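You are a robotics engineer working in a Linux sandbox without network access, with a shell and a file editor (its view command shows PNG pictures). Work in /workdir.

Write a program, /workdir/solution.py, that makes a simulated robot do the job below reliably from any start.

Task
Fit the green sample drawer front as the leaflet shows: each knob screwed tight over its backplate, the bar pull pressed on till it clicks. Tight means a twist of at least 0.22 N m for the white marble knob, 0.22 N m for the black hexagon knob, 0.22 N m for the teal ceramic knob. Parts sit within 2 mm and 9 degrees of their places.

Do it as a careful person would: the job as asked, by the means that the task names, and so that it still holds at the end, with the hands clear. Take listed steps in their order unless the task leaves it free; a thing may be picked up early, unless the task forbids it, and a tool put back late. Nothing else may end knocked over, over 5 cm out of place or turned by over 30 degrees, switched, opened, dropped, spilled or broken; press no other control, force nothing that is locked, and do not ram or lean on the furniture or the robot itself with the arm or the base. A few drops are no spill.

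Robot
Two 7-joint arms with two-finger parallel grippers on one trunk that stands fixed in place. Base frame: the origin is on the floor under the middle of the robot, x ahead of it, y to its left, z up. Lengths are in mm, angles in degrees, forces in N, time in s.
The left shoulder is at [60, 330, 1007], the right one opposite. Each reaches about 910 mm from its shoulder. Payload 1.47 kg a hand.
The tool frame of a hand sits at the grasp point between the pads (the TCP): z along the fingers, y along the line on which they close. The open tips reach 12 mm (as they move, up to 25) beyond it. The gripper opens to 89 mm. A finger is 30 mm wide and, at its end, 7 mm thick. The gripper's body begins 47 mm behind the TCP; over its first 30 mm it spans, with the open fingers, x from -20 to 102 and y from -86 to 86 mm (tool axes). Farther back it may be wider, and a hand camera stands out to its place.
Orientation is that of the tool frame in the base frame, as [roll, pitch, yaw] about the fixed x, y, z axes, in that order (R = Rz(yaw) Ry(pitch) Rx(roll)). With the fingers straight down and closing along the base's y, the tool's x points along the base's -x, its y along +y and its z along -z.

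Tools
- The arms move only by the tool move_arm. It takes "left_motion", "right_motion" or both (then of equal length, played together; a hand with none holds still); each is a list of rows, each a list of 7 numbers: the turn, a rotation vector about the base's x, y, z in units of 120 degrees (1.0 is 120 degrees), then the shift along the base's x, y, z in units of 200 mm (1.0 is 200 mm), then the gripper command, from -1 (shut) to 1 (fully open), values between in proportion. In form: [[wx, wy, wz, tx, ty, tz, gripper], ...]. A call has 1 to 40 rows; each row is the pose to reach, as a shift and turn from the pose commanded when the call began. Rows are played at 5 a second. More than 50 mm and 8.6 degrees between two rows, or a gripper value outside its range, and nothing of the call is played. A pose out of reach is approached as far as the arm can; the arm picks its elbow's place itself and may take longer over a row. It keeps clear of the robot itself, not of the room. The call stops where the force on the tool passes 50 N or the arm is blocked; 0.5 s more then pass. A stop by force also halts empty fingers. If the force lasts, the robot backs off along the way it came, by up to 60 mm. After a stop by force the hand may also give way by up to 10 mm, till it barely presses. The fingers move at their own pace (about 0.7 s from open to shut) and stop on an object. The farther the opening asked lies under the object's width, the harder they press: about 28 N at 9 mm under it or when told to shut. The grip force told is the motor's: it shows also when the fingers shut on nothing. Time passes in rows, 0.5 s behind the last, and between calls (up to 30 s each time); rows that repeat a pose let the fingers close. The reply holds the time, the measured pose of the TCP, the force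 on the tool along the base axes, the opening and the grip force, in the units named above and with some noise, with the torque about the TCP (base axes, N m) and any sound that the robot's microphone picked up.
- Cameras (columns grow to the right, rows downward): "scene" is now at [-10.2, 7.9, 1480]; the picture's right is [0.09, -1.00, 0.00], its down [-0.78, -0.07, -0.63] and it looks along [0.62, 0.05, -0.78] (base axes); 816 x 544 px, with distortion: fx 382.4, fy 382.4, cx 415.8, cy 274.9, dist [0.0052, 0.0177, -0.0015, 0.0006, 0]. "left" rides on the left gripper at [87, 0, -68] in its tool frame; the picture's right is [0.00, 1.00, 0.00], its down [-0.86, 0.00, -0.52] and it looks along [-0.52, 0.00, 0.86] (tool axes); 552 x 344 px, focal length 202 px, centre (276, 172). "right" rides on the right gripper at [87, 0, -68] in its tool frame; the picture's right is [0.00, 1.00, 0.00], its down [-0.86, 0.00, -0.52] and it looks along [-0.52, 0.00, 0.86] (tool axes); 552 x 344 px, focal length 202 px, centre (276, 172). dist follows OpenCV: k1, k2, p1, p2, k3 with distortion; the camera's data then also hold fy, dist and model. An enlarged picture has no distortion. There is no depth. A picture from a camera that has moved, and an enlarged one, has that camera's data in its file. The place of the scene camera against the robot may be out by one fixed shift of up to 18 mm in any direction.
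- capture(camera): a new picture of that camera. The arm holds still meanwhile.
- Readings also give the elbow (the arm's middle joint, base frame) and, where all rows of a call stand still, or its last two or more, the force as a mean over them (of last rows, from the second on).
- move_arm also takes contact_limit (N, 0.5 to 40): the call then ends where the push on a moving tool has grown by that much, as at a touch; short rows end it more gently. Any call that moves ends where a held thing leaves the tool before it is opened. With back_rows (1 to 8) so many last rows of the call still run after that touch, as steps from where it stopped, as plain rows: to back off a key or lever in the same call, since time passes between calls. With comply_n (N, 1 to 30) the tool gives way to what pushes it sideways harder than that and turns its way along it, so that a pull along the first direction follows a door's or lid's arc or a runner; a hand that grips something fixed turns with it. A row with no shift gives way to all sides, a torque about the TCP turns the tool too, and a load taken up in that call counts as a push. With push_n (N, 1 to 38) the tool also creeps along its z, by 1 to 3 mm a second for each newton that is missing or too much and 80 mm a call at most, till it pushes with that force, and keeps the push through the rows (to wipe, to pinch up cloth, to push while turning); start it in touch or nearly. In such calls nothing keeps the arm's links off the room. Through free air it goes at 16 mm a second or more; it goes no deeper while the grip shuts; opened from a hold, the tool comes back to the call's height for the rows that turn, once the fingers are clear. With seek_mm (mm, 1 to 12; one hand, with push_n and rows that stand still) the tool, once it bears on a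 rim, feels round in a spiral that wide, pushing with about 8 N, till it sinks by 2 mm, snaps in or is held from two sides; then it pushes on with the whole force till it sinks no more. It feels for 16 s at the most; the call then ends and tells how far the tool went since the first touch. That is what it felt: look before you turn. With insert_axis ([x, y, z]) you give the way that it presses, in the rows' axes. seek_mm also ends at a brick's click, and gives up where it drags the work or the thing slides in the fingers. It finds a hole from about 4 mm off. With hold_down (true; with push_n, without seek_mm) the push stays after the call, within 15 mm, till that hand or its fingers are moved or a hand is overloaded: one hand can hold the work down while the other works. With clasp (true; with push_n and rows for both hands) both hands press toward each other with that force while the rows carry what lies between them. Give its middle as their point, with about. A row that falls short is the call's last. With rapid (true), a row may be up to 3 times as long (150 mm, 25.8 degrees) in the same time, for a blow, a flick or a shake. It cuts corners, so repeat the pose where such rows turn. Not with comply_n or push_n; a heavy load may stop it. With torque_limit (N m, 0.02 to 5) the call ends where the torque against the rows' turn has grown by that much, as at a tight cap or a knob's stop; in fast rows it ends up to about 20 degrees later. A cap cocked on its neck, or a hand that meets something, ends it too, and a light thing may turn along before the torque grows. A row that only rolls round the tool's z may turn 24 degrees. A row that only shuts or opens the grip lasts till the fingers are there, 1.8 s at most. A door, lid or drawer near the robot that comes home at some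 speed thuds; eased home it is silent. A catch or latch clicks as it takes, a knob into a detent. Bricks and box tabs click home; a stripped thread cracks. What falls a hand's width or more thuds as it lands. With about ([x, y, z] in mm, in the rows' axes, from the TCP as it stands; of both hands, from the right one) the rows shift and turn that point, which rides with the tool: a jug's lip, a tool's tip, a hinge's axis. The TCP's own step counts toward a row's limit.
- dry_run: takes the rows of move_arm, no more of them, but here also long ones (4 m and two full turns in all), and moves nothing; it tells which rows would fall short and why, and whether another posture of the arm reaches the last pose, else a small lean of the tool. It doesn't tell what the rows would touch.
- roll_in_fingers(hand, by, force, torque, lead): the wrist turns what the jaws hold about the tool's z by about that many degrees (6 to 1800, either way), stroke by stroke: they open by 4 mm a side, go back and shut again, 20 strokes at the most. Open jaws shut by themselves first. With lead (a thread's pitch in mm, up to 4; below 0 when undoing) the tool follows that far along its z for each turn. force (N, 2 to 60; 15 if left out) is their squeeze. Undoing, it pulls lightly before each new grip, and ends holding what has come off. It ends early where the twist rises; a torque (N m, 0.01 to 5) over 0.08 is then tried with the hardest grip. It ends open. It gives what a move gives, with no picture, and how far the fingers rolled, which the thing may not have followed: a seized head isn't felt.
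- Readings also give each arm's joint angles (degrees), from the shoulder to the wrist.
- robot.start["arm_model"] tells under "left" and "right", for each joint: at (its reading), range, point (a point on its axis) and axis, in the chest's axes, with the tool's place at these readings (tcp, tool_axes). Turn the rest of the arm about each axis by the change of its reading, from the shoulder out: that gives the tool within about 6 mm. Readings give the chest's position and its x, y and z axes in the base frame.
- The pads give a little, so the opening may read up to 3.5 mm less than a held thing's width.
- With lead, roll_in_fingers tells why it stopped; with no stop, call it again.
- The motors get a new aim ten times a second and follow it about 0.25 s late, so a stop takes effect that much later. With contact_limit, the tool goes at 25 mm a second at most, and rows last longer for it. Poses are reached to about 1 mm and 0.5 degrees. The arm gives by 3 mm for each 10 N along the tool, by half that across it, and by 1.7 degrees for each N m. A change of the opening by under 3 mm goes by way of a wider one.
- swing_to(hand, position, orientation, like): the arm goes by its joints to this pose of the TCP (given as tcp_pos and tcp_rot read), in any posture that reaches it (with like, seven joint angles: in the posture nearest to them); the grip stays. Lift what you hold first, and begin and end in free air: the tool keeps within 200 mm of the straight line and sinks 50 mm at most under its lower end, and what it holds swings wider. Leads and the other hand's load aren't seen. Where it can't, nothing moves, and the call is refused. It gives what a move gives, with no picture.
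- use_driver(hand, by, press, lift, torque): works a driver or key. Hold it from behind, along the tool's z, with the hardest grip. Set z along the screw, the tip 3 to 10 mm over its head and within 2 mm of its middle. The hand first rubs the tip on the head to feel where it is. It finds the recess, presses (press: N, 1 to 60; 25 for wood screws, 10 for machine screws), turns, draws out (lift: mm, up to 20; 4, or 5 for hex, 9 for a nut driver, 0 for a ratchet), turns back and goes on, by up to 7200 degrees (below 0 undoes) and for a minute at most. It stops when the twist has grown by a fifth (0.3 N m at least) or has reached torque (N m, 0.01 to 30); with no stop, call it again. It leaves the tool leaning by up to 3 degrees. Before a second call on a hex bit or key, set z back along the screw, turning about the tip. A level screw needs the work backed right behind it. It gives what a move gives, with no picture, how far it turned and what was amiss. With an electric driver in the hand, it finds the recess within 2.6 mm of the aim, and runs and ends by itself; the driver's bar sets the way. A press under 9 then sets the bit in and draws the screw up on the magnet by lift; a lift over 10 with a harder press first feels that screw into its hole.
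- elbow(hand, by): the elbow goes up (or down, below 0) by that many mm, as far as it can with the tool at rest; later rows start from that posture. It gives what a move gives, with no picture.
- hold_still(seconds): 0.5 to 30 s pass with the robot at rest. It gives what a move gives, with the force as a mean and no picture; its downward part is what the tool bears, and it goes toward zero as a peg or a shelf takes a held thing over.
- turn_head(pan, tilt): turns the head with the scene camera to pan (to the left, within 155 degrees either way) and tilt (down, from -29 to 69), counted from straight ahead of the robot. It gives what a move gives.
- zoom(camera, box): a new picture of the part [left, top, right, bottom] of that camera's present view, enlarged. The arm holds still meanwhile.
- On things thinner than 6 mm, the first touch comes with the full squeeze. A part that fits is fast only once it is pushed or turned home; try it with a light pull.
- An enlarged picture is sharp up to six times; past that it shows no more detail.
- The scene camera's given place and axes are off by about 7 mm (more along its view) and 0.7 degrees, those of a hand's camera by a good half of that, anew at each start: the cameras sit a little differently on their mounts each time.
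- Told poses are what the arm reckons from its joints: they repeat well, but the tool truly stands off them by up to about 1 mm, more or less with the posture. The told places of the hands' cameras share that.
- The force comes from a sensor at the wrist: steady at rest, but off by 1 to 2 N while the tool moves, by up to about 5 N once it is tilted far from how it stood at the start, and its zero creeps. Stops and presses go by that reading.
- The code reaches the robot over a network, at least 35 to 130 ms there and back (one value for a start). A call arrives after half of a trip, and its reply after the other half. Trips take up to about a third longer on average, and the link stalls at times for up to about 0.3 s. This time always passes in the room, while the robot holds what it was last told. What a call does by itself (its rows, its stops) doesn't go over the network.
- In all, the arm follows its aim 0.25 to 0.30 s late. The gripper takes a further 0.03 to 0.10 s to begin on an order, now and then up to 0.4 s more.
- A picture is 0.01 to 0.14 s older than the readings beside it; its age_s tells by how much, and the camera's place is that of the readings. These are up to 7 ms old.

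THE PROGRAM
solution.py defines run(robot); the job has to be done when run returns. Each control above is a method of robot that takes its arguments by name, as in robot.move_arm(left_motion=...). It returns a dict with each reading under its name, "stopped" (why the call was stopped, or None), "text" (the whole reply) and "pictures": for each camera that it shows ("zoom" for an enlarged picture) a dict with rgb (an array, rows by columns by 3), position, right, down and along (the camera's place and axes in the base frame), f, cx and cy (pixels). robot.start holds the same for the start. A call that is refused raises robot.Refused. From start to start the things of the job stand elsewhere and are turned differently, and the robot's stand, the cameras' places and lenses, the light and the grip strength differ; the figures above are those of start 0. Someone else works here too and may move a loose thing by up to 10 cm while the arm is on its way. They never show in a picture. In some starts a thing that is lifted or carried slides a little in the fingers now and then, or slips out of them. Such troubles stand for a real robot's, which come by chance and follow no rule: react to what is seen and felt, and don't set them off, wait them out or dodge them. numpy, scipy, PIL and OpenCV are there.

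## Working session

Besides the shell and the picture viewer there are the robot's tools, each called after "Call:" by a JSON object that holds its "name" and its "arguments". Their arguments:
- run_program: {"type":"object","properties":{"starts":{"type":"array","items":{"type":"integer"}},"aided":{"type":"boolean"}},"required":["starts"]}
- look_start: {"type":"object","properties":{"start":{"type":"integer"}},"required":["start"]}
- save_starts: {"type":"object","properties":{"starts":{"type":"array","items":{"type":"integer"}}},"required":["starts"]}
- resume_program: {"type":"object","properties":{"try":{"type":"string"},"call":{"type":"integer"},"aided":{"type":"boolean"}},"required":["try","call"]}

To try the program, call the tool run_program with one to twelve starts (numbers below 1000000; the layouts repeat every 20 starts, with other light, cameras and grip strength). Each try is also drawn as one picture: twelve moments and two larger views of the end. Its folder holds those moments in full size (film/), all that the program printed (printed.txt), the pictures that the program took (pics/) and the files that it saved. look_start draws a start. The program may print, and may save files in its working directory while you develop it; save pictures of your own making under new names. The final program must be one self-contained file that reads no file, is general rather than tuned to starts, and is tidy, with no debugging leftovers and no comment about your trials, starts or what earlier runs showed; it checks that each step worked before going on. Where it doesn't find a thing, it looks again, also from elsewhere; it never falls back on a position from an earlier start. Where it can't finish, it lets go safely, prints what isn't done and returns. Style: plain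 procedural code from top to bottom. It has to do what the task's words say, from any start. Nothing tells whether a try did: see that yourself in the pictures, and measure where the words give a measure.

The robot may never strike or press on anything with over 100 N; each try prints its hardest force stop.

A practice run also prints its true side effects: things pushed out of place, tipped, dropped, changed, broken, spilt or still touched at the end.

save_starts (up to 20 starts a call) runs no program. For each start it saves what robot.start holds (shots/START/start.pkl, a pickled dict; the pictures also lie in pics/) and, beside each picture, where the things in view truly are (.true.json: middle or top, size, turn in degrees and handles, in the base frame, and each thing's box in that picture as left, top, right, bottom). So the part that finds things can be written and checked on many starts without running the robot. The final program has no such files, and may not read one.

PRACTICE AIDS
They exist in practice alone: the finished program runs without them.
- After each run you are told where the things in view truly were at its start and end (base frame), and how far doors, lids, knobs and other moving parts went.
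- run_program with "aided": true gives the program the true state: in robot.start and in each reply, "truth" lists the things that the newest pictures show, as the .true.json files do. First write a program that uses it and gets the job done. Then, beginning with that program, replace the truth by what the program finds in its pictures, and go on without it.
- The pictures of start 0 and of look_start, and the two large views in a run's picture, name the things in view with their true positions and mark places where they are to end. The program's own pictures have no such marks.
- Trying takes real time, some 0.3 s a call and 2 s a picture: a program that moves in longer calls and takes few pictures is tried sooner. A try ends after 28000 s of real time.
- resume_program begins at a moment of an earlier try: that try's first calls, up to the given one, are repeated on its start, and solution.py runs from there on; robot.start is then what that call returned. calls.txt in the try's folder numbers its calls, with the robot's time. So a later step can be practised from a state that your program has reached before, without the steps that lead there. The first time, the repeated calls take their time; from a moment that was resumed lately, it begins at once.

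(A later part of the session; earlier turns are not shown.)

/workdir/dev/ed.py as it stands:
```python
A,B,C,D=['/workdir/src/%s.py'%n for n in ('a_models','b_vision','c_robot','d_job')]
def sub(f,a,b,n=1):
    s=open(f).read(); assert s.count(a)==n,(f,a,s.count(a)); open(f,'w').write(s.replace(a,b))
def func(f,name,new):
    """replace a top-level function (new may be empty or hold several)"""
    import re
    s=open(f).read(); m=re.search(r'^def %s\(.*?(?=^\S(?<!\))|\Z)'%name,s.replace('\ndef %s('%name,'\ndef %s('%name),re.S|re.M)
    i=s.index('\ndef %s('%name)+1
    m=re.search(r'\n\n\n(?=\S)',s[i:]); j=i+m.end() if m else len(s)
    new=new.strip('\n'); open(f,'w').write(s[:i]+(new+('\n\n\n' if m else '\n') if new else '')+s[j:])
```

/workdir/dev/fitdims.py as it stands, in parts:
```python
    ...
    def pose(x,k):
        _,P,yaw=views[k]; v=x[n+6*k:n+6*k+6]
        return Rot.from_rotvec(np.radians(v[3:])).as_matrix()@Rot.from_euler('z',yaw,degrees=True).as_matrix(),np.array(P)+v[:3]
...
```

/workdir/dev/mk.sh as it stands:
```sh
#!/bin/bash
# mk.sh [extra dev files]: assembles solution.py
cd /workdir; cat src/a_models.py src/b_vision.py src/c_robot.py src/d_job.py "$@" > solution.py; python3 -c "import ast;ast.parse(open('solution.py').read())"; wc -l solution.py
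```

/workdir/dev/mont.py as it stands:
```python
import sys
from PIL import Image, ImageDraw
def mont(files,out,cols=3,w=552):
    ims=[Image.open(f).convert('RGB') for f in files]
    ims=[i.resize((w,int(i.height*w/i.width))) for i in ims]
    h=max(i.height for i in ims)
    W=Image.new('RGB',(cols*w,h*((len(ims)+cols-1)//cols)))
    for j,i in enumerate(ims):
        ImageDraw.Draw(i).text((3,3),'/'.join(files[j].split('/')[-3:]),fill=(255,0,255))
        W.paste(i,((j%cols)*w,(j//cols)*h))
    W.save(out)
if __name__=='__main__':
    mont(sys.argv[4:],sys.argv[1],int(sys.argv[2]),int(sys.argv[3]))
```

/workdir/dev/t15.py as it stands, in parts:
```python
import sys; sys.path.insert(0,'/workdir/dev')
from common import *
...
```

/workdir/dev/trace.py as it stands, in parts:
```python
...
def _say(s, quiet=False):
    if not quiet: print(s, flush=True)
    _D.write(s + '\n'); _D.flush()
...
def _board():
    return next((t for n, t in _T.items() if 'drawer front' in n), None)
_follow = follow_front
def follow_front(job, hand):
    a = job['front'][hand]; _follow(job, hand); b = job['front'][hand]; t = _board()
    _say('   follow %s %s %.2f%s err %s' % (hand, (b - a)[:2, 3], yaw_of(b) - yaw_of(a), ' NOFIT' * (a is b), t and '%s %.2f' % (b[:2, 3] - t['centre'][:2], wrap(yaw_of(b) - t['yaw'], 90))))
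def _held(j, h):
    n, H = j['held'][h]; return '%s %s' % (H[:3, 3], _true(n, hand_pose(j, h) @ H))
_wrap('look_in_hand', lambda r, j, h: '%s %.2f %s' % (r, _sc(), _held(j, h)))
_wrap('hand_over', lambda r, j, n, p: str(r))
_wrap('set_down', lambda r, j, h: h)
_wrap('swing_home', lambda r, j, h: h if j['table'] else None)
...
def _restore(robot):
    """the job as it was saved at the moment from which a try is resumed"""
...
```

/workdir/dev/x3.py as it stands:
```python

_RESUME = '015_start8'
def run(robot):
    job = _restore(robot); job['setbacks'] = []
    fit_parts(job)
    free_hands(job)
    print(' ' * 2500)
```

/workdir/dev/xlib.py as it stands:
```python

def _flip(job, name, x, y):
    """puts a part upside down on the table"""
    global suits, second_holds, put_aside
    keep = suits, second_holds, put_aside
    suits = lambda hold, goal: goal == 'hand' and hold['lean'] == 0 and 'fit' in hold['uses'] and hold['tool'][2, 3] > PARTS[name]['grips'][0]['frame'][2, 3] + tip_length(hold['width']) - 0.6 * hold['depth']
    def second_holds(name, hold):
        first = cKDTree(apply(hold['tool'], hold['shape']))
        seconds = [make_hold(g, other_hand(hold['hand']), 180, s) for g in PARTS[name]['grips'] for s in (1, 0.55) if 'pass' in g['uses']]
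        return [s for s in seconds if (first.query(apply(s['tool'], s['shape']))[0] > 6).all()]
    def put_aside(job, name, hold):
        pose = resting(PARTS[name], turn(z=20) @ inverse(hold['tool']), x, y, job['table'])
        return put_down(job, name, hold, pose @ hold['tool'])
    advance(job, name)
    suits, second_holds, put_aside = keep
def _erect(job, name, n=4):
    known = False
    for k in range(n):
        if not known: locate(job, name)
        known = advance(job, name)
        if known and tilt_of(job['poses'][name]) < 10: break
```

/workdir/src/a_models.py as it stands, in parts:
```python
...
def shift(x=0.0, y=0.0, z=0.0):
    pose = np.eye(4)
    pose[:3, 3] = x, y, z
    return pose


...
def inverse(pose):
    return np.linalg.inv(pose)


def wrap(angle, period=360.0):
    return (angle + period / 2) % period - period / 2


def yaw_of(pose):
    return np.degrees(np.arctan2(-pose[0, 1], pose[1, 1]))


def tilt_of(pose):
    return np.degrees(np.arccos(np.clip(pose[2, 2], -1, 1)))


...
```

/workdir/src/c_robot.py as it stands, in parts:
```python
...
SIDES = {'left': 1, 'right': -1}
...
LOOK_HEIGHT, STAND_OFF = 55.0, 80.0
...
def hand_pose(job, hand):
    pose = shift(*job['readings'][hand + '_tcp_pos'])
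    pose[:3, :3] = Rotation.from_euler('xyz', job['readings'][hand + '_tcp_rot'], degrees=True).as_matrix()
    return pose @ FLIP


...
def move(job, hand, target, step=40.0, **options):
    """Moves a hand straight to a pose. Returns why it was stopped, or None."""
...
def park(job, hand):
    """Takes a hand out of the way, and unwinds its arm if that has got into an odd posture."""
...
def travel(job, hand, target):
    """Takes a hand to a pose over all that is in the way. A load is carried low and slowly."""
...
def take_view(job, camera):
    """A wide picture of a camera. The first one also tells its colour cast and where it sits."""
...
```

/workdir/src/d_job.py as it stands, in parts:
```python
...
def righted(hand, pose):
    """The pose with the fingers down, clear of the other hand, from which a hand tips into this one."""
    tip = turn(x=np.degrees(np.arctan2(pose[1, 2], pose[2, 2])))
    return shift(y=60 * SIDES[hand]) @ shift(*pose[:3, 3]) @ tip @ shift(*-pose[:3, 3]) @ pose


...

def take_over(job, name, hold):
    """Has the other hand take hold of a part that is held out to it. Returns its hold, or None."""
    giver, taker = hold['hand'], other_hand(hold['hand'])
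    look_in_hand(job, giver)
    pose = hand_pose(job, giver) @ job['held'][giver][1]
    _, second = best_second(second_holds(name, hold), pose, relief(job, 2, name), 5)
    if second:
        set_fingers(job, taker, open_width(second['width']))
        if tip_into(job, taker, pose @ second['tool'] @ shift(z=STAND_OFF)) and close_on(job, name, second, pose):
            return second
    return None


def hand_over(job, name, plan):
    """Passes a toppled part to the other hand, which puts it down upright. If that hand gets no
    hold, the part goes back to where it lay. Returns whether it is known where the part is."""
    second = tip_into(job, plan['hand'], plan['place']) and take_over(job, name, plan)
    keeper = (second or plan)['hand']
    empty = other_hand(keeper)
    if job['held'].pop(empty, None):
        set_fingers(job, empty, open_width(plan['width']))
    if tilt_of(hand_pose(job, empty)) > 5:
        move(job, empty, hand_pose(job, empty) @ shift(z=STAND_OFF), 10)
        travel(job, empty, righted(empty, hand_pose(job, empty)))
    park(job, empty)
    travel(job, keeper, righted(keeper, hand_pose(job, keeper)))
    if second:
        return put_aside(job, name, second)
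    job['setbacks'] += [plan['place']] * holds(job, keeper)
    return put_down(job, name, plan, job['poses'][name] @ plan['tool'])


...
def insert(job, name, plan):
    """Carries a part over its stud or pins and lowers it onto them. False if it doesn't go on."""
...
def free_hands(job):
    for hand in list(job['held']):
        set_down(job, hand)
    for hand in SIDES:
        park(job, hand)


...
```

Call:
{"name": "resume_program", "arguments": {"try": "015_start8", "call": 297, "aided": true}}

```text
start 8: the program ran to its end; ended at 1087 s after 93 calls; force stops 0; side effects: none; picture: runs/019_start8/film.png
truly, at the start (base frame, mm): round brass backplate middle [660.0, 353.0, 757.0], turned -90.0 degrees; stepped nickel backplate middle [659.0, 502.0, 757.0], turned -91.0 degrees; copper octagon backplate middle [660.0, 425.0, 757.0], turned -90.0 degrees; white marble knob middle [773.0, -198.0, 755.0], turned -69.0 degrees; black hexagon knob middle [577.0, -394.0, 756.0], turned 145.0 degrees; teal ceramic knob middle [647.0, -191.0, 756.0], turned -80.0 degrees; brass bar pull middle [494.0, -148.0, 756.0], turned -46.0 degrees; sample drawer front middle [615.0, 100.0, 761.0], turned -90.0 degrees
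truly, at the end (base frame, mm): round brass backplate middle [649.0, 215.0, 766.0], turned -90.0 degrees; stepped nickel backplate middle [649.0, 101.0, 766.0], turned -90.0 degrees; copper octagon backplate middle [649.0, -14.0, 766.0], turned -90.0 degrees; white marble knob middle [648.0, 216.0, 784.0], turned -67.0 degrees; black hexagon knob middle [648.0, 101.0, 785.0], turned 150.0 degrees; teal ceramic knob middle [648.0, -14.0, 785.0], turned -102.0 degrees; brass bar pull middle [567.0, 101.0, 781.0], turned 90.0 degrees
```

```bash
cd /workdir; cut -c1-170 runs/019_start8/printed.txt; grep "^      \." runs/019_start8/detail.txt | cut -c9-200 | sed -n 8,45p; ls runs/015_start19/*.pkl | tr '\n' ' '
```

```text
[ 938  0.0] swing_home left
[ 939  0.0] swing_home right
[ 946  2.0] look_at bar pu right 0.91 [507.  -92.5 747.3] err [ 0.6 -0.1 -1.3] tilt 92.1/93 yaw 0.2
[ 954  0.4] make_plan left goal=hand lean -100 w 16 cost 15.2 place [490.    0.  844.3] yaw -90 tilt 65
[ 958  1.9] look_at bar pu left 0.91 [507.2 -91.  747.6] err [ 0.9  1.5 -1.6] tilt 94.1/93 yaw 0.4
[ 958  0.4] make_plan left goal=hand lean -100 w 16 cost 15.1 place [490.    0.  844.3] yaw -90 tilt 65
[ 968  0.0] close_on True left w 16 open 16.1 miss [-1.2  0.2  0.4]
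[ 976  0.0] look_in_hand None 0.86 [ -1.8  48.1 -18. ] err [-0.6 -0.1 -1.2] tilt 34.3/34 yaw 0.7
[ 990  0.0] close_on True right w 14 open 13.9 miss [-0.9 -0.1  0.1]
[1011  0.0] look_in_hand None 0.83 [ -1.6  -0.  -51.7] err [-1.8 -1.8 -2. ] tilt 0.5/1 yaw 0.3
[1018  0.1] put_down True [471.  120.4 739.5]
[1018  0.6] hand_over True
[1030  1.4] look_at bar pu left 0.92 [473.1 123.4 739.5] err [-0.1  1.5 -1.5] tilt 0.6/1 yaw 0.1
[1036  0.2] make_plan right goal=seat lean 0 w 14 cost 1.1 place [568.2 100.3 809.5] yaw 90 tilt 0
[1044  1.3] look_at bar pu right 0.93 [474.2 122.  739.7] err [ 0.8  0.  -1.4] tilt 1.2/1 yaw -0.5
[1044  0.1] make_plan right goal=seat lean 0 w 14 cost 1.2 place [568.2 100.3 809.5] yaw 90 tilt 0
[1054  0.0] close_on True right w 14 open 13.9 miss [-0.4  0.3  0.4]
   follow right [0.2 1.3] -0.01 err [1.  0.5] -0.11
[1059  0.0] look_in_hand None 0.77 [ -0.2  -0.1 -46.5] err [ 0.   0.1 -1.9] tilt 0.1/0 yaw 0.1
   ! move_arm  None {'push_n': 5}
   follow right [ 0.  -1.8] -0.01 err [ 1.  -1.3] -0.12
[1064  0.0] look_in_hand None 0.77 [ -0.4  -0.1 -45.9] err [ 0.1  0.1 -1. ] tilt 0.2/0 yaw -0.5
   ! move_arm  snap {'push_n': 5}
[1070  0.2] insert True foot -0.2 open 13.9
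   ! move_arm  None {'push_n': 15}
[1080  0.0] press_home True
   follow right [0.2 0.5] 0.09 err [ 1.3 -0.8] -0.02
[1081  0.2] in_seat bar pu True 0.95 off [-0.5  0.1  0. ] tilt 0.1 yaw -0.0; err [ 1.1 -0.7 -0.7] tilt 0.1/0 yaw -0.1
Fitted: bar pull
                                                                                                                                                                          
953.6 move r E[ -51 -292 1280] J[-19 -33   0 122   0  92 -19] {'right_motion': 1} pos [340.6, -429.9, 1119.9] rot [179.9, 0.3, 0.0] F [0.0, -0.2, 0.1] open 88.8  
957.5 move l E[ 255  218 1202] J[ 23  40  28  86 -21  60 -33] {'left_motion': 16} pos [498.4, -106.3, 840.9] rot [179.7, 0.5, -90.0] F [0.0, 0.3, 1.1] open 88.8  
958.3 move l E[ 253  221 1206] J[ 23  39  29  88 -21  58 -33] {'left_motion': 1} pos [497.3, -106.2, 841.9] rot [-179.8, -0.4, -90.1] F [0.3, -0.3, 1.1] open 88.8  
962.2 move l E[ 253  221 1206] J[ 23  39  29  88 -21  58 -33] {'left_motion': 3} pos [497.2, -106.0, 841.6] rot [-179.8, -0.3, -90.1] F [0.2, -0.1, 0.9] open 34.0  
964.1 move l E[ 260  272 1220] J[  7  36  40 104 -22  49 -68] {'left_motion': 6} pos [467.8, -62.5, 813.2] rot [179.3, -5.9, -124.4] F [0.2, 0.3, 0.7] open 34.0  
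964.9 move l E[ 269  267 1209] J[  8  39  39 104 -24  47 -68] {'left_motion': 1} pos [469.6, -63.7, 788.7] rot [179.2, -6.0, -124.5] F [-0.1, -0.2, 0.9] open 34.0  
966.7 move l E[ 275  263 1202] J[  9  41  37 105 -26  44 -66] {'left_motion': 6, 'contact_limit': 5} pos [467.2, -62.9, 767.4] rot [179.6, -5.6, -124.5] F [0.1, 0.2, 0.7] open 34.0  
968.1 move l E[ 275  263 1202] J[  9  41  37 105 -26  44 -66] {'left_motion': 3} pos [467.3, -62.8, 767.4] rot [179.6, -5.6, -124.5] F [-0.3, 0.0, 1.2] open 16.1  
969.3 move l E[ 260  270 1219] J[  7  36  40 104 -22  49 -68] {'left_motion': 3} pos [468.0, -62.3, 810.4] rot [179.4, -5.6, -124.5] F [-0.4, 0.1, -1.1] open 16.1  
971.5 move l E[ 196  302 1270] J[ -1  19  35 118 -15  47 -48] {'left_motion': 8} pos [489.6, 59.8, 845.6] rot [-179.7, -0.3, -90.4] F [-0.2, -0.2, -0.5] open 16.1  
972.3 move l E[ 200  301 1268] J[  0  20  34 117 -15  48 -47] {'left_motion': 1} pos [489.7, 59.8, 843.9] rot [179.6, 0.4, -89.7] F [-0.1, 0.3, -0.5] open 16.1  
975.2 move l E[ 278  493 1128] J[ -48   63   74  132   30   12 -115] {'left_motion': 11} pos [491.2, -0.2, 844.8] rot [-179.2, -65.3, -90.4] F [-0.4, 0.0, -0.9] open 16.1  
976.1 move l E[ 277  491 1132] J[ -47   62   74  132   30   12 -114] {'left_motion': 1} pos [489.5, -0.2, 843.9] rot [-179.6, -64.7, -90.4] F [-0.1, -0.6, -0.8] open 16.1  
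977.8 move r E[ -52 -292 1280] J[-19 -34   0 122   0  91 -19] {'right_motion': 3} pos [341.0, -430.3, 1119.4] rot [179.9, -0.1, 0.0] F [0.0, 0.4, 0.2] open 31.6  
980.5 move r E[ 159 -314 1287] J[ -5  10  27 111  -5  60  24] {'right_motion': 10} pos [536.9, -146.1, 939.6] rot [-179.8, -0.3, 1.3] F [-0.1, 0.4, 0.7] open 31.6  
981.2 move r E[ 158 -314 1288] J[ -5  10  27 111  -6  60  24] {'right_motion': 1} pos [536.2, -148.0, 938.6] rot [179.8, -0.4, 1.3] F [-0.1, 0.1, 0.6] open 31.6  
983.1 move r E[ 157 -325 1288] J[-14  10  31 118  38  49  -8] {'right_motion': 6} pos [536.7, -86.4, 938.5] rot [-145.7, -0.9, 0.7] F [-0.5, 0.4, 0.5] open 31.6  
983.9 move r E[ 157 -325 1288] J[-14  10  31 118  38  49  -8] {'right_motion': 1} pos [537.0, -86.8, 938.8] rot [-145.6, -0.9, 0.6] F [-0.4, 0.0, 0.5] open 31.6  
988.5 move r E[ 203 -325 1268] J[-10  20  35 119  37  35  -8] {'right_motion': 20, 'contact_limit': 5} pos [536.3, -42.1, 872.7] rot [-145.5, -1.3, 0.7] F [-0.4, 0.3, 0.3] open 31.6  
990.1 move r E[ 203 -325 1268] J[-10  20  35 119  37  36  -8] {'right_motion': 3} pos [536.3, -41.9, 872.9] rot [-145.5, -1.2, 0.6] F [-1.1, 1.2, 0.7] open 13.9  
991.5 move l E[ 277  491 1132] J[ -47   62   74  132   30   12 -114] {'left_motion': 3} pos [489.6, 0.1, 844.2] rot [-179.9, -64.8, -90.1] F [0.4, 0.3, 0.5] open 34.4  
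993.9 move l E[ 218  526 1166] J[ -63   55   79  136   28   24 -112] {'left_motion': 9} pos [489.2, 72.8, 878.1] rot [-179.9, -64.8, -90.1] F [0.5, 0.3, 0.6] open 34.4  
996.8 move l E[ 161  338 1287] J[-30  12  57 124 -13  50 -56] {'left_motion': 11} pos [489.6, 132.9, 877.9] rot [179.8, -0.3, -89.9] F [0.4, 0.0, 0.9] open 34.4  
997.6 move l E[ 162  338 1287] J[-30  13  56 124 -14  50 -55] {'left_motion': 1} pos [489.5, 132.7, 877.9] rot [179.8, 0.2, -89.9] F [0.5, -0.3, 1.0] open 34.4  
998.4 move l E[ 154  335 1289] J[-31  11  57 123 -12  52 -56] {'left_motion': 1} pos [488.8, 132.0, 888.9] rot [179.9, 0.2, -90.0] F [0.0, 0.2, 0.4] open 34.4  
1002.0 move l E[  -4  201 1267] J[-55 -38  22 122  14  94 -36] {'left_motion': 15} pos [339.9, 430.4, 1120.2] rot [179.9, -0.3, -0.1] F [0.6, 0.0, 0.9] open 34.4  
1002.8 move l E[  -3  201 1268] J[-56 -38  23 121  13  94 -36] {'left_motion': 1} pos [340.2, 430.3, 1120.4] rot [-179.5, 0.4, -0.2] F [0.2, -0.3, 0.4] open 34.4  
1004.8 move r E[ 192 -294 1271] J[  8  18  19 112  -8  51  30] {'right_motion': 6} pos [536.8, -102.2, 871.9] rot [179.8, -0.8, 1.3] F [-0.2, 0.3, 0.2] open 13.9  
1005.6 move r E[ 192 -294 1271] J[  8  18  19 112  -8  51  30] {'right_motion': 1} pos [536.5, -101.9, 871.8] rot [179.8, -0.7, 1.3] F [-0.2, 0.2, 0.2] open 13.9  
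1009.1 move r E[ 245 -209 1206] J[ 27  39  26  90 -19  56  19] {'right_motion': 14} pos [470.9, 120.1, 825.8] rot [-179.7, 0.5, 39.8] F [-0.3, 0.0, -0.2] open 13.9  
1010.9 move r E[ 250 -205 1199] J[ 28  41  25  92 -20  52  20] {'right_motion': 2} pos [470.1, 120.8, 798.2] rot [-179.9, -0.4, 40.4] F [-0.1, 0.2, 0.3] open 13.9  
1012.5 move r E[ 251 -205 1198] J[ 28  41  24  92 -21  51  20] {'right_motion': 1} pos [472.5, 121.0, 795.9] rot [180.0, -0.8, 40.1] F [-0.4, -0.1, 0.1] open 13.9  
1014.9 move r E[ 252 -204 1197] J[ 28  41  24  93 -21  50  20] {'right_motion': 7, 'contact_limit': 3} pos [471.7, 120.8, 791.2] rot [-179.8, -0.9, 40.0] F [0.1, -0.3, 0.7] open 13.9 stopped i
1016.3 move r E[ 252 -205 1197] J[ 28  41  24  93 -21  50  20] {'right_motion': 3} pos [471.7, 120.7, 791.2] rot [-179.8, -1.0, 40.0] F [-0.6, 0.0, -0.1] open 32.4  
1017.7 move r E[ 237 -215 1216] J[ 27  36  26  91 -18  56  18] {'right_motion': 4} pos [471.1, 120.2, 845.6] rot [-179.8, -1.0, 40.0] F [0.0, 0.0, 0.0] open 32.4  
1019.8 move r E[ 227 -220 1227] J[ 26  33  27  89 -16  61  17] {'right_motion': 3} pos [471.4, 120.5, 889.2] rot [-179.8, -1.0, 40.0] F [-0.6, -0.1, 0.7] open 32.4  
1023.8 move r E[ -61 -321 1279] J[ -8 -34  -8 122  -4  92 -14] {'right_motion': 16} pos [339.3, -430.3, 1119.5] rot [-179.7, 0.2, -0.1] F [-0.5, 0.2, -0.2] open 32.4  
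1024.6 move r E[ -62 -321 1278] J[ -8 -34  -8 122  -4  92 -14] {'right_motion': 1} pos [340.5, -429.3, 1120.5] rot [179.7, -0.3, 0.0] F [0.1, 0.1, 0.4] open 32.4  
runs/015_start19/job_00091.2.pkl runs/015_start19/job_00160.7.pkl runs/015_start19/job_00209.4.pkl runs/015_start19/job_00247.5.pkl runs/015_start19/job_00277.0.pkl runs/015_start19/job_00316.8.pkl runs/015_start19/job_00520.9.pkl runs/015_start19/job_00548.6.pkl runs/015_start19/job_00653.6.pkl runs/015_start19/job_00829.8.pkl runs/015_start19/job_01032.3.pkl 
```

```bash
cd /workdir; ls runs/019_start8/pics | grep -v json | tr '\n' ' '; ls runs/019_start8/*.pkl; grep "^      \.\|follow" runs/019_start8/detail.txt | cut -c1-200 | tail -32 | head -24; f=$(ls runs/019_start8/pics/*_right.png | tail -3); python3 dev/mont.py /tmp/a.png 3 552 $f
```

```text
349_zoom.png 357_zoom.png 369_zoom.png 389_zoom.png 400_zoom.png 408_zoom.png 418_right.png 419_zoom.png 425_right.png 426_zoom.png 435_right.png 436_zoom.png runs/019_start8/job_00939.1.pkl
runs/019_start8/job_01017.7.pkl
      . 1032.5 move l E[  93  232 1286] J[-79 -16 103 126  19  52 -18] {'left_motion': 3} pos [470.9, 120.6, 888.8] rot [-179.9, -0.3, -30.3] F [0.4, 0.0, 1.1] open 88.8  
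      . 1035.3 move l E[ -12  211 1270] J[-51 -37  20 122  12  93 -34] {'left_motion': 11} pos [339.8, 430.3, 1121.2] rot [-179.9, -0.1, 0.0] F [0.0, -0.2, 0.9] open 88.8  
      . 1036.1 move l E[ -11  212 1271] J[-51 -37  20 122  12  94 -34] {'left_motion': 1} pos [340.1, 429.5, 1119.6] rot [-179.9, 0.2, 0.0] F [0.7, -0.4, 1.2] open 88.8  
      . 1037.8 move r E[ -62 -321 1278] J[ -8 -34  -8 122  -4  92 -14] {'right_motion': 3} pos [340.5, -430.0, 1120.1] rot [179.8, -0.3, 0.0] F [-0.3, 0.3, 0.3] open 88.8  
      . 1042.7 move r E[ 231 -202 1214] J[ 32  36  20  88 -14  58 -64] {'right_motion': 21} pos [472.5, 124.4, 851.1] rot [-179.8, 0.4, 120.2] F [-0.4, 0.2, 0.9] open 88.8  
      . 1043.5 move r E[ 230 -204 1216] J[ 32  36  21  89 -14  58 -64] {'right_motion': 1} pos [472.7, 123.0, 850.3] rot [179.9, -0.1, 120.1] F [-0.6, 0.1, 0.3] open 88.8  
      . 1046.6 move r E[ 230 -204 1216] J[ 32  36  20  89 -14  58 -64] {'right_motion': 3} pos [472.9, 122.7, 850.2] rot [179.9, -0.1, 119.6] F [-0.3, 0.4, 0.4] open 31.9  
      . 1050.0 move r E[ 214 -176 1211] J[44 37  5 92 -6 51 11] {'right_motion': 14} pos [473.2, 122.3, 813.5] rot [178.9, -0.8, 40.8] F [-0.4, -0.1, 0.1] open 31.9  
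      . 1050.8 move r E[ 215 -176 1209] J[44 37  5 92 -5 50 11] {'right_motion': 1} pos [473.6, 121.7, 805.3] rot [179.2, -1.2, 40.3] F [-0.6, -0.2, 0.4] open 31.9  
      . 1052.6 move r E[ 221 -170 1200] J[44 40  5 92 -6 48 11] {'right_motion': 5, 'contact_limit': 5} pos [472.8, 122.6, 786.1] rot [179.2, -0.5, 40.4] F [-0.5, -0.3, 0.2] open 31.9  
      . 1054.2 move r E[ 221 -170 1200] J[44 40  5 92 -6 48 11] {'right_motion': 3} pos [472.8, 122.4, 786.2] rot [179.1, -0.5, 40.6] F [-0.3, -0.8, 0.4] open 13.9  
      . 1055.4 move r E[ 212 -180 1215] J[43 36  6 91 -5 53 10] {'right_motion': 3} pos [473.2, 121.8, 828.2] rot [179.2, -0.5, 40.7] F [-0.6, 0.0, -1.1] open 13.9  
      . 1057.8 move r E[ 268 -188 1165] J[ 32  48  14  70 -12  63 -44] {'right_motion': 9} pos [568.2, 101.4, 832.6] rot [179.8, 0.0, 90.1] F [-0.2, 0.2, -0.9] open 13.9  
      . 1058.6 move r E[ 269 -187 1163] J[ 32  48  14  69 -12  64 -44] {'right_motion': 1} pos [568.2, 99.8, 832.6] rot [-179.7, 0.6, 90.1] F [-0.5, 0.1, -1.2] open 13.9  
   follow right [0.2 1.3] -0.01 err [1.  0.5] -0.11
      . 1059.7 move r E[ 270 -185 1159] J[ 32  49  14  69 -12  64 -43] {'right_motion': 1} pos [568.8, 102.1, 824.4] rot [-179.8, 0.5, 89.5] F [-0.2, 0.3, -1.0] open 13.9  
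      . 1061.9 move r E[ 271 -184 1158] J[ 32  50  14  69 -12  63 -43] {'right_motion': 12, 'contact_limit': 6} pos [567.9, 101.8, 817.4] rot [-179.7, 0.5, 89.6] F [-1.2, -0.3, -0.4] open 13.9 stopped
      . 1063.5 move r E[ 272 -185 1158] J[ 32  50  14  70 -12  62 -44] {'right_motion': 5, 'push_n': 5} pos [568.0, 101.5, 816.9] rot [-179.6, 0.3, 89.7] F [-3.0, -3.0, 4.0] open 13.9  
      . 1064.4 move r E[ 270 -185 1161] J[ 32  49  14  69 -12  64 -43] {'right_motion': 1} pos [568.3, 101.9, 827.9] rot [-179.7, 0.5, 89.5] F [-0.5, 0.2, -1.3] open 13.9  
   follow right [ 0.  -1.8] -0.01 err [ 1.  -1.3] -0.12
      . 1065.4 move r E[ 271 -185 1160] J[ 32  49  14  69 -12  63 -44] {'right_motion': 1} pos [568.6, 100.7, 823.3] rot [-179.7, 0.5, 90.1] F [-0.2, -0.1, -1.0] open 13.9  
      . 1068.6 move r E[ 273 -185 1156] J[ 32  50  14  70 -12  62 -44] {'right_motion': 11, 'contact_limit': 6} pos [568.4, 100.8, 810.2] rot [-179.7, 0.3, 90.0] F [-1.1, 0.5, 1.0] open 13.9 stopped i
      . 1070.2 move r E[ 273 -184 1156] J[ 32  50  14  70 -12  62 -44] {'right_motion': 5, 'push_n': 5} pos [567.8, 101.2, 809.0] rot [-179.7, 0.4, 90.0] F [-2.1, 0.4, 3.0] open 13.9  snap
      . 1072.4 move r E[ 273 -184 1156] J[ 32  50  14  70 -12  62 -44] {'right_motion': 8, 'push_n': 15} pos [567.9, 101.2, 809.0] rot [-179.7, 0.4, 90.0] F [-6.9, -2.8, 12.9] open 13.9  
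```

View /tmp/a.png

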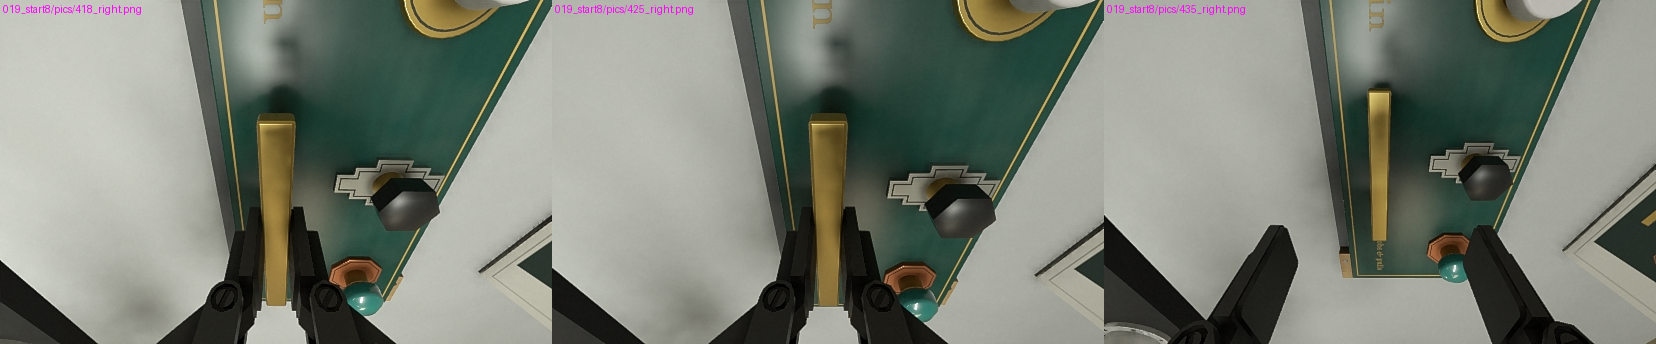

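```bash
cd /workdir; cat > /tmp/e.py <<'EOF'
import sys; sys.path.insert(0,'/workdir/dev')
from ed import *
func(C,'follow_front','''
def follow_front(job, hand):
    """Looks with a hand over the drawer front whether that has shifted; it has some play in its jig."""
    front = job['front'][hand]
    fit = fit_border([take_view(job, hand)], front, (0.4, 0.4, 1e-3, 0.1), [1e-3] * 6, (6, 3, 2))
    if fit and np.linalg.norm((fit[0] - front)[:3, 3]) > 1:
        job['front'] = {camera: fit[0] @ inverse(front) @ pose for camera, pose in job['front'].items()}
''')
sub(D,'''    """The pose with the fingers down, clear of the other hand, from which a hand tips into this one."""''','''    """The pose with the fingers down, on its own side, from which a hand tips into one at the meeting."""''')
sub(D,"shift(y=60 * SIDES[hand]) @ shift(*pose[:3, 3]) @ tip","shift(pose[0, 3], 280 * SIDES[hand], pose[2, 3]) @ tip")
sub(D,'''    travel(job, keeper, righted(keeper, hand_pose(job, keeper)))
''','''    if tilt_of(hand_pose(job, keeper)) > 45:
        travel(job, keeper, righted(keeper, hand_pose(job, keeper)))
''')
T='/workdir/dev/trace.py'
s=open(T).read(); i=s.index('_follow = follow_front'); j=s.index('def _held')
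s=s[:i]+'''_fit_border = fit_border
def fit_border(views, a, play, *rest):
    r = _fit_border(views, a, play, *rest)
    if play[0] == 0.4:
        t = _board(); b = r[0] if r else a
        _say('   follow %s %.2f%s err %s' % ((b - a)[:2, 3], yaw_of(b) - yaw_of(a), ' NOFIT' * (r is None), t and '%s %.2f' % (b[:2, 3] - t['centre'][:2], wrap(yaw_of(b) - t['yaw'], 90))))
    return r
'''+s[j:]
open(T,'w').write(s)
open('/workdir/dev/x3.py','w').write('''
_RESUME = '015_start19'
def run(robot):
    job = _restore(robot); job['setbacks'] = []
    for name, x, y in (('round brass backplate', 430, 200), ('teal ceramic knob', 420, -60), ('stepped nickel backplate', 420, 80), ('bar pull', 430, -200)):
        _say('=== flip ' + name); _flip(job, name, x, y)
        _say('=== erect ' + name); _erect(job, name)
    free_hands(job)
    print(' ' * 2500)
''')
EOF
python3 /tmp/e.py; dev/mk.sh dev/trace.py dev/xlib.py dev/x3.py; grep -n " 9[01]\.[0-9] s" runs/015_start19/calls.txt
```

```text
1675 solution.py
62:62 90.2 s move_arm
63:63 91.2 s move_arm
64:64 91.2 s zoom
65:65 91.3 s zoom
66:66 91.4 s zoom
```

```bash
cd /workdir; cat > /tmp/e.py <<'EOF'
import sys; sys.path.insert(0,'/workdir/dev')
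from ed import *
sub(D,'''    if tilt_of(hand_pose(job, empty)) > 5:
        move(job, empty, hand_pose(job, empty) @ shift(z=STAND_OFF), 10)
        travel(job, empty, righted(empty, hand_pose(job, empty)))
    park(job, empty)
    if tilt_of(hand_pose(job, keeper)) > 45:
        travel(job, keeper, righted(keeper, hand_pose(job, keeper)))
''','''    move(job, empty, hand_pose(job, empty) @ shift(z=STAND_OFF), 10)
    tip_back(job, empty)
    park(job, empty)
    tip_back(job, keeper)
''')
sub(D,'''def take_over(job''','''def tip_back(job, hand):
    if tilt_of(hand_pose(job, hand)) > 45:
        travel(job, hand, righted(hand, hand_pose(job, hand)))


def take_over(job''')
EOF
python3 /tmp/e.py; dev/mk.sh dev/trace.py dev/xlib.py dev/x3.py
```

```text
1678 solution.py
```

Call:
{"name": "resume_program", "arguments": {"try": "015_start19", "call": 63, "aided": true}}

```text
start 19: the program ran to its end; ended at 797 s after 377 calls; force stops 0; side effects: none; picture: runs/020_start19/film.png
truly, at the start (base frame, mm): round brass backplate middle [660.0, 353.0, 757.0], turned -90.0 degrees; stepped nickel backplate middle [660.0, 497.0, 757.0], turned -88.0 degrees; copper octagon backplate middle [660.0, 425.0, 757.0], turned -90.0 degrees; white marble knob middle [660.0, -235.0, 755.0], turned 118.0 degrees; black hexagon knob middle [551.0, -364.0, 756.0], turned -63.0 degrees; teal ceramic knob middle [664.0, -142.0, 756.0], turned -84.0 degrees; brass bar pull middle [515.0, -226.0, 756.0], turned -106.0 degrees
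truly, at the end (base frame, mm): round brass backplate middle [591.0, 220.0, 766.0], turned -101.0 degrees; stepped nickel backplate middle [509.0, -111.0, 750.0], turned 62.0 degrees; copper octagon backplate middle [660.0, 425.0, 757.0], turned -90.0 degrees; white marble knob middle [660.0, -235.0, 755.0], turned 118.0 degrees; black hexagon knob middle [551.0, -364.0, 756.0], turned -63.0 degrees; teal ceramic knob middle [590.0, -19.0, 780.0], turned -129.0 degrees; brass bar pull middle [567.0, 100.0, 781.0], turned -90.0 degrees
```

```bash
cd /workdir; cut -c1-170 runs/020_start19/printed.txt; grep "^      \." runs/020_start19/detail.txt | sed 's/.*E\[//; s/\].*J\[/ /; s/\].*//' | awk '{print $3, $9}' | sort -n | head -5 | tr '\n' ';'; grep -c SHORT runs/020_start19/detail.txt
```

```text
[  92  0.0] swing_home left
[  94  0.0] swing_home right
=== flip round brass backplate
[ 101  0.3] look_at round  left 0.96 [660.9 352.2 754.5] err [ 0.9 -0.8 -0.5] tilt 0.1/0 yaw 0.5
[ 101  0.5] make_plan left goal=hand lean 0 w 52 cost 11.5 place [490.    0.  869.5] yaw -90 tilt 85
[ 110  0.0] close_on True left w 52 open 52.0 miss [-0.2 -0.1 -0.2]
[ 122  0.0] look_in_hand None 0.97 [ -0.8  -0.  -23.8] err [ 0.1 -1.2 -0.9] tilt 83.8/84 yaw 0.7
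[ 142  0.0] close_on True right w 52 open 52.0 miss [-0.8 -0.2 -0.3]
[ 172  0.0] look_in_hand None 0.85 [  1.1   0.  -20.4] err [ 0.2  0.2 -1.1] tilt 179.6/180 yaw -0.6
[ 178  0.1] put_down True [431.8 200.3 744.2]
[ 178  0.5] hand_over True
=== erect round brass backplate
[ 185  4.3] survey 0.91 lf [806.  87.] -7 rack True rou [431 200 746] t177 | ste [661 496 755] t1 | cop [661 424 755] t0 | whi [ 660 -237  739] t1 | bla [ 550 -365  739] 
[ 196  0.5] look_at round  right 0.89 [432.1 199.4 744.4] err [ 1.1 -0.6 -0.6] tilt 179.1/180 yaw 4.0
[ 196  0.5] make_plan right goal=hand lean -180 w 52 cost 8.9 place [490.    0.  869.5] yaw 0 tilt 85
[ 204  0.0] close_on True right w 52 open 51.5 miss [0.1 0.6 0.4]
[ 217  0.0] look_in_hand None 0.89 [ -0.4   0.  -18.4] err [-0.4  0.3  0. ] tilt 95.5/95 yaw -7.7
[ 234  0.0] close_on True left w 52 open 52.0 miss [-0.   0.2 -0. ]
[ 256  0.0] look_in_hand None 0.96 [  0.3  -0.  -24.2] err [ 0.6 -0.2 -0.5] tilt 1.0/1 yaw -4.0
[ 262  0.1] put_down True [591.6 219.3 763.7]
[ 262  0.6] hand_over True
=== flip teal ceramic knob
[ 276  0.4] look_at teal c right 0.92 [ 663.2 -143.4  737.6] err [-0.2 -1.1 -2.4] tilt 2.4/0 yaw 0.0
[ 276  1.0] make_plan right goal=hand lean 0 w 34.5 cost 13.7 place [490.    0.  869.5] yaw 85 tilt 85
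[ 284  0.0] close_on True right w 34.5 open 34.4 miss [ 0.8 -0.1  0.1]
[ 294  0.0] look_in_hand None 0.98 [ -0.1   0.1 -39.4] err [ 0.4 -0.5 -0.3] tilt 86.5/87 yaw 0.0
[ 313  0.0] close_on True left w 22 open 21.6 miss [-0.  -0.4  0.3]
[ 338  0.1] look_in_hand None 0.52 [ -0.3  -0.2 -15.8] err [ 0.3 -1.  -0.7] tilt 178.3/180 yaw 0.0
[ 344  0.1] put_down True [420.  -60.3 772.1]
[ 344  0.6] hand_over True
=== erect teal ceramic knob
[ 350  3.8] survey 0.91 lf [806.  87.] -7 rack True rou [592 219 763] t0 | ste [661 496 755] t1 | cop [661 424 755] t1 | whi [ 660 -237  739] t1 | bla [ 550 -365  739] t0
[ 360  0.4] look_at teal c right 0.94 [420.6 -60.1 772.3] err [ 0.9 -1.  -0.7] tilt 179.0/180 yaw 0.0
[ 360  1.1] make_plan right goal=hand lean -180 w 22 cost 13.7 place [490.    0.  869.5] yaw 85 tilt 85
[ 368  0.0] close_on True right w 22 open 22.1 miss [ 0.1 -0.1 -0.2]
[ 378  0.1] look_in_hand None 0.61 [ -0.5  -0.3 -14.4] err [-0.3  0.3 -0.1] tilt 93.8/95 yaw 0.0
[ 396  0.0] close_on True left w 34.5 open 34.4 miss [-0.2  0.1  0.1]
[ 421  0.0] look_in_hand None 0.95 [  2.1  -0.  -41.8] err [ 0.5 -1.3  0.7] tilt 0.8/1 yaw 0.0
[ 426  0.1] put_down True [591.1 -20.8 764.5]
[ 426  0.7] hand_over True
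=== flip stepped nickel backplate
[ 432  0.8] look_at steppe left 0.89 [661.3 496.5 754.4] err [ 1.3 -0.5 -0.6] tilt 0.3/0 yaw 0.4
[ 432  0.1] make_plan left goal=hand lean 0 w 40 cost 14.3 place [490.    0.  869.5] yaw -90 tilt 85
[ 440  0.0] close_on True left w 40 open 40.0 miss [-1.  -0.1 -0.2]
[ 451  0.0] look_in_hand None 0.95 [ -0.8  -0.  -24.5] err [ 0.3 -0.5 -0.5] tilt 85.0/85 yaw 0.1
[ 476  0.0] close_on True right w 76 open 76.0 miss [0.2 0.3 0.6]
[ 507  0.0] look_in_hand None 0.87 [ -0.1   0.  -13.3] err [-0.   0.2 -0.5] tilt 179.1/180 yaw -0.3
[ 513  0.1] put_down True [420.5  80.2 743.9]
[ 513  0.6] hand_over True
=== erect stepped nickel backplate
[ 519 12.8] survey 0.91 lf [806.  87.] -7 rack True rou [592 219 763] t0 | ste [419  79 746] t178 | cop [662 424 755] t0 | whi [ 659 -237  739] t1 | bla [ 550 -365  739] 
[ 540  2.5] look_at steppe left 0.64 [419.9  79.8 744.4] err [ 0.1 -0.3 -0.6] tilt 175.7/180 yaw -0.3
[ 540  0.2] make_plan left goal=hand lean -175 w 40 cost 18.0 place [490.    0.  844.5] yaw -90 tilt 85
[ 549  0.0] close_on False left w 40 open 54.1 miss [0.8 0.1 2.6]
[ 550  0.1] take False
[ 556 12.0] survey 0.91 lf [806.  87.] -7 rack True rou [592 219 763] t0 | ste [364 127 744] t179 | cop [661 424 755] t0 | whi [ 659 -237  739] t1 | bla [ 550 -365  739] 
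[ 573  2.3] look_at steppe right 0.64 [365.2 126.6 747.7] err [2.8 0.7 2.7] tilt 171.6/180 yaw -1.5
[ 573  0.1] make_plan right goal=hand lean -175 w 40 cost 12.6 place [490.    0.  869.5] yaw 90 tilt 85
[ 590  0.0] close_on False right w 40 open 54.4 miss [0.3 0.4 0.8]
[ 591  0.1] take False
[ 598 12.1] survey 0.91 lf [806.  87.] -7 rack True rou [592 219 763] t0 | ste [340 119 744] t180 | cop [662 424 755] t1 | whi [ 660 -237  739] t1 | bla [ 550 -365  739] 
[ 617  2.4] look_at steppe None 0.58 [339.9 119.5 744.4] err [-0.1  0.5 -0.6] tilt 179.7/180 yaw -0.5
[ 624 11.4] survey 0.91 lf [806.  87.] -7 rack True rou [592 219 763] t0 | ste [339 119 745] t179 | cop [661 424 755] t1 | whi [ 659 -237  739] t1 | bla [ 550 -365  739] 
[ 640  2.5] look_at steppe left 0.68 [341.1 119.9 744.4] err [ 1.2  0.8 -0.6] tilt 178.2/180 yaw -0.0
[ 640  0.2] make_plan left goal=hand lean -180 w 40 cost 12.3 place [490.    0.  869.5] yaw -90 tilt 85
[ 650  0.0] close_on True left w 40 open 40.0 miss [ 1.  -0.1  0.9]
[ 660  0.0] look_in_hand None 0.79 [ -2.3   0.  -20.5] err [ 0.4 -0.5 -1.9] tilt 94.7/97 yaw 0.2
[ 687  0.0] close_on True right w 76 open 76.0 miss [ 0.4 -0.1  1.3]
[ 708  0.1] travel FAILED right at [ 488.3 -156.9  864. ] for [ 489.5 -280.   864.3] open 76.0
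[ 710  0.0] travel FAILED right at [ 486.9 -152.8  861. ] for [471.1  99.9 768.7] open 76.0
[ 717  0.0] set_down right
[ 717  0.1] put_down False [ 495.3 -139.8  793.2]
[ 717  0.5] hand_over False
=== flip bar pull
[ 720  0.0] travel FAILED right at [ 485.7 -155.1  865.9] for [ 515.  -226.5  850.4] open 88.8
[ 720  5.0] look_at bar pu None 0.30 [ 515.  -226.6  739.3] err [-2.   1.5 -0.7] tilt 0.4/0 yaw 2.4
=== erect bar pull
[ 728  0.1] travel FAILED right at [ 480.8 -161.5  877.7] for [ 340. -430. 1120.] open 88.8
[ 732  0.0] swing_home right
[ 732 11.8] survey 0.91 lf [806.  87.] -7 rack True rou [592 219 763] t0 | ste [ 516 -115  745] t178 | cop [662 424 755] t0 | whi [ 659 -237  739] t1 | bla [ 550 -365  73
[ 748  0.8] look_at bar pu right 0.69 [ 517.9 -228.9  739.1] err [ 1.  -1.1 -0.9] tilt 0.8/0 yaw 0.2
[ 748  0.1] make_plan right goal=seat lean 0 w 14 cost 1.5 place [568.5  99.6 809.7] yaw 90 tilt 0
[ 758  0.0] close_on True right w 14 open 14.1 miss [0.5 0.  0.3]
   follow [-0.3 -0.4] 0.01 err [ 0.9 -0.9] -0.18
[ 765  0.0] look_in_hand None 0.75 [ -0.5   0.3 -45.8] err [-0.4 -0.3 -0.1] tilt 1.3/1 yaw -0.4
   ! move_arm  None {'push_n': 5}
   follow [-0.3 -0.1] 0.02 err [ 0.8 -0.6] -0.16
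[ 771  0.0] look_in_hand None 0.78 [ -0.3   0.5 -45. ] err [ 0.1 -0.9  0.1] tilt 1.1/1 yaw 0.1
   ! move_arm  None {'push_n': 5}
   ! move_arm stopped in row 5 (right hand): it sank and bears again, or is held from two sides; the commanded pose is now the measured one snap {'push_n': 8, 'seek_mm': 
[ 778  0.2] insert True foot 1.3 open 14.1
   ! move_arm  None {'push_n': 15}
[ 788  0.0] press_home True
   follow [-0.1 -0.1] 0.05 err [ 1.  -0.7] -0.14
[ 789  0.2] in_seat bar pu True 0.96 off [-0.7 -0.1  1.4] tilt 1.6 yaw 0.0; err [ 0.9 -1.   0.9] tilt 1.6/0 yaw -0.2
Fitted: bar pull
                                                                                                                                                                          
857 118;857 118;857 118;857 119;858 116;11
```

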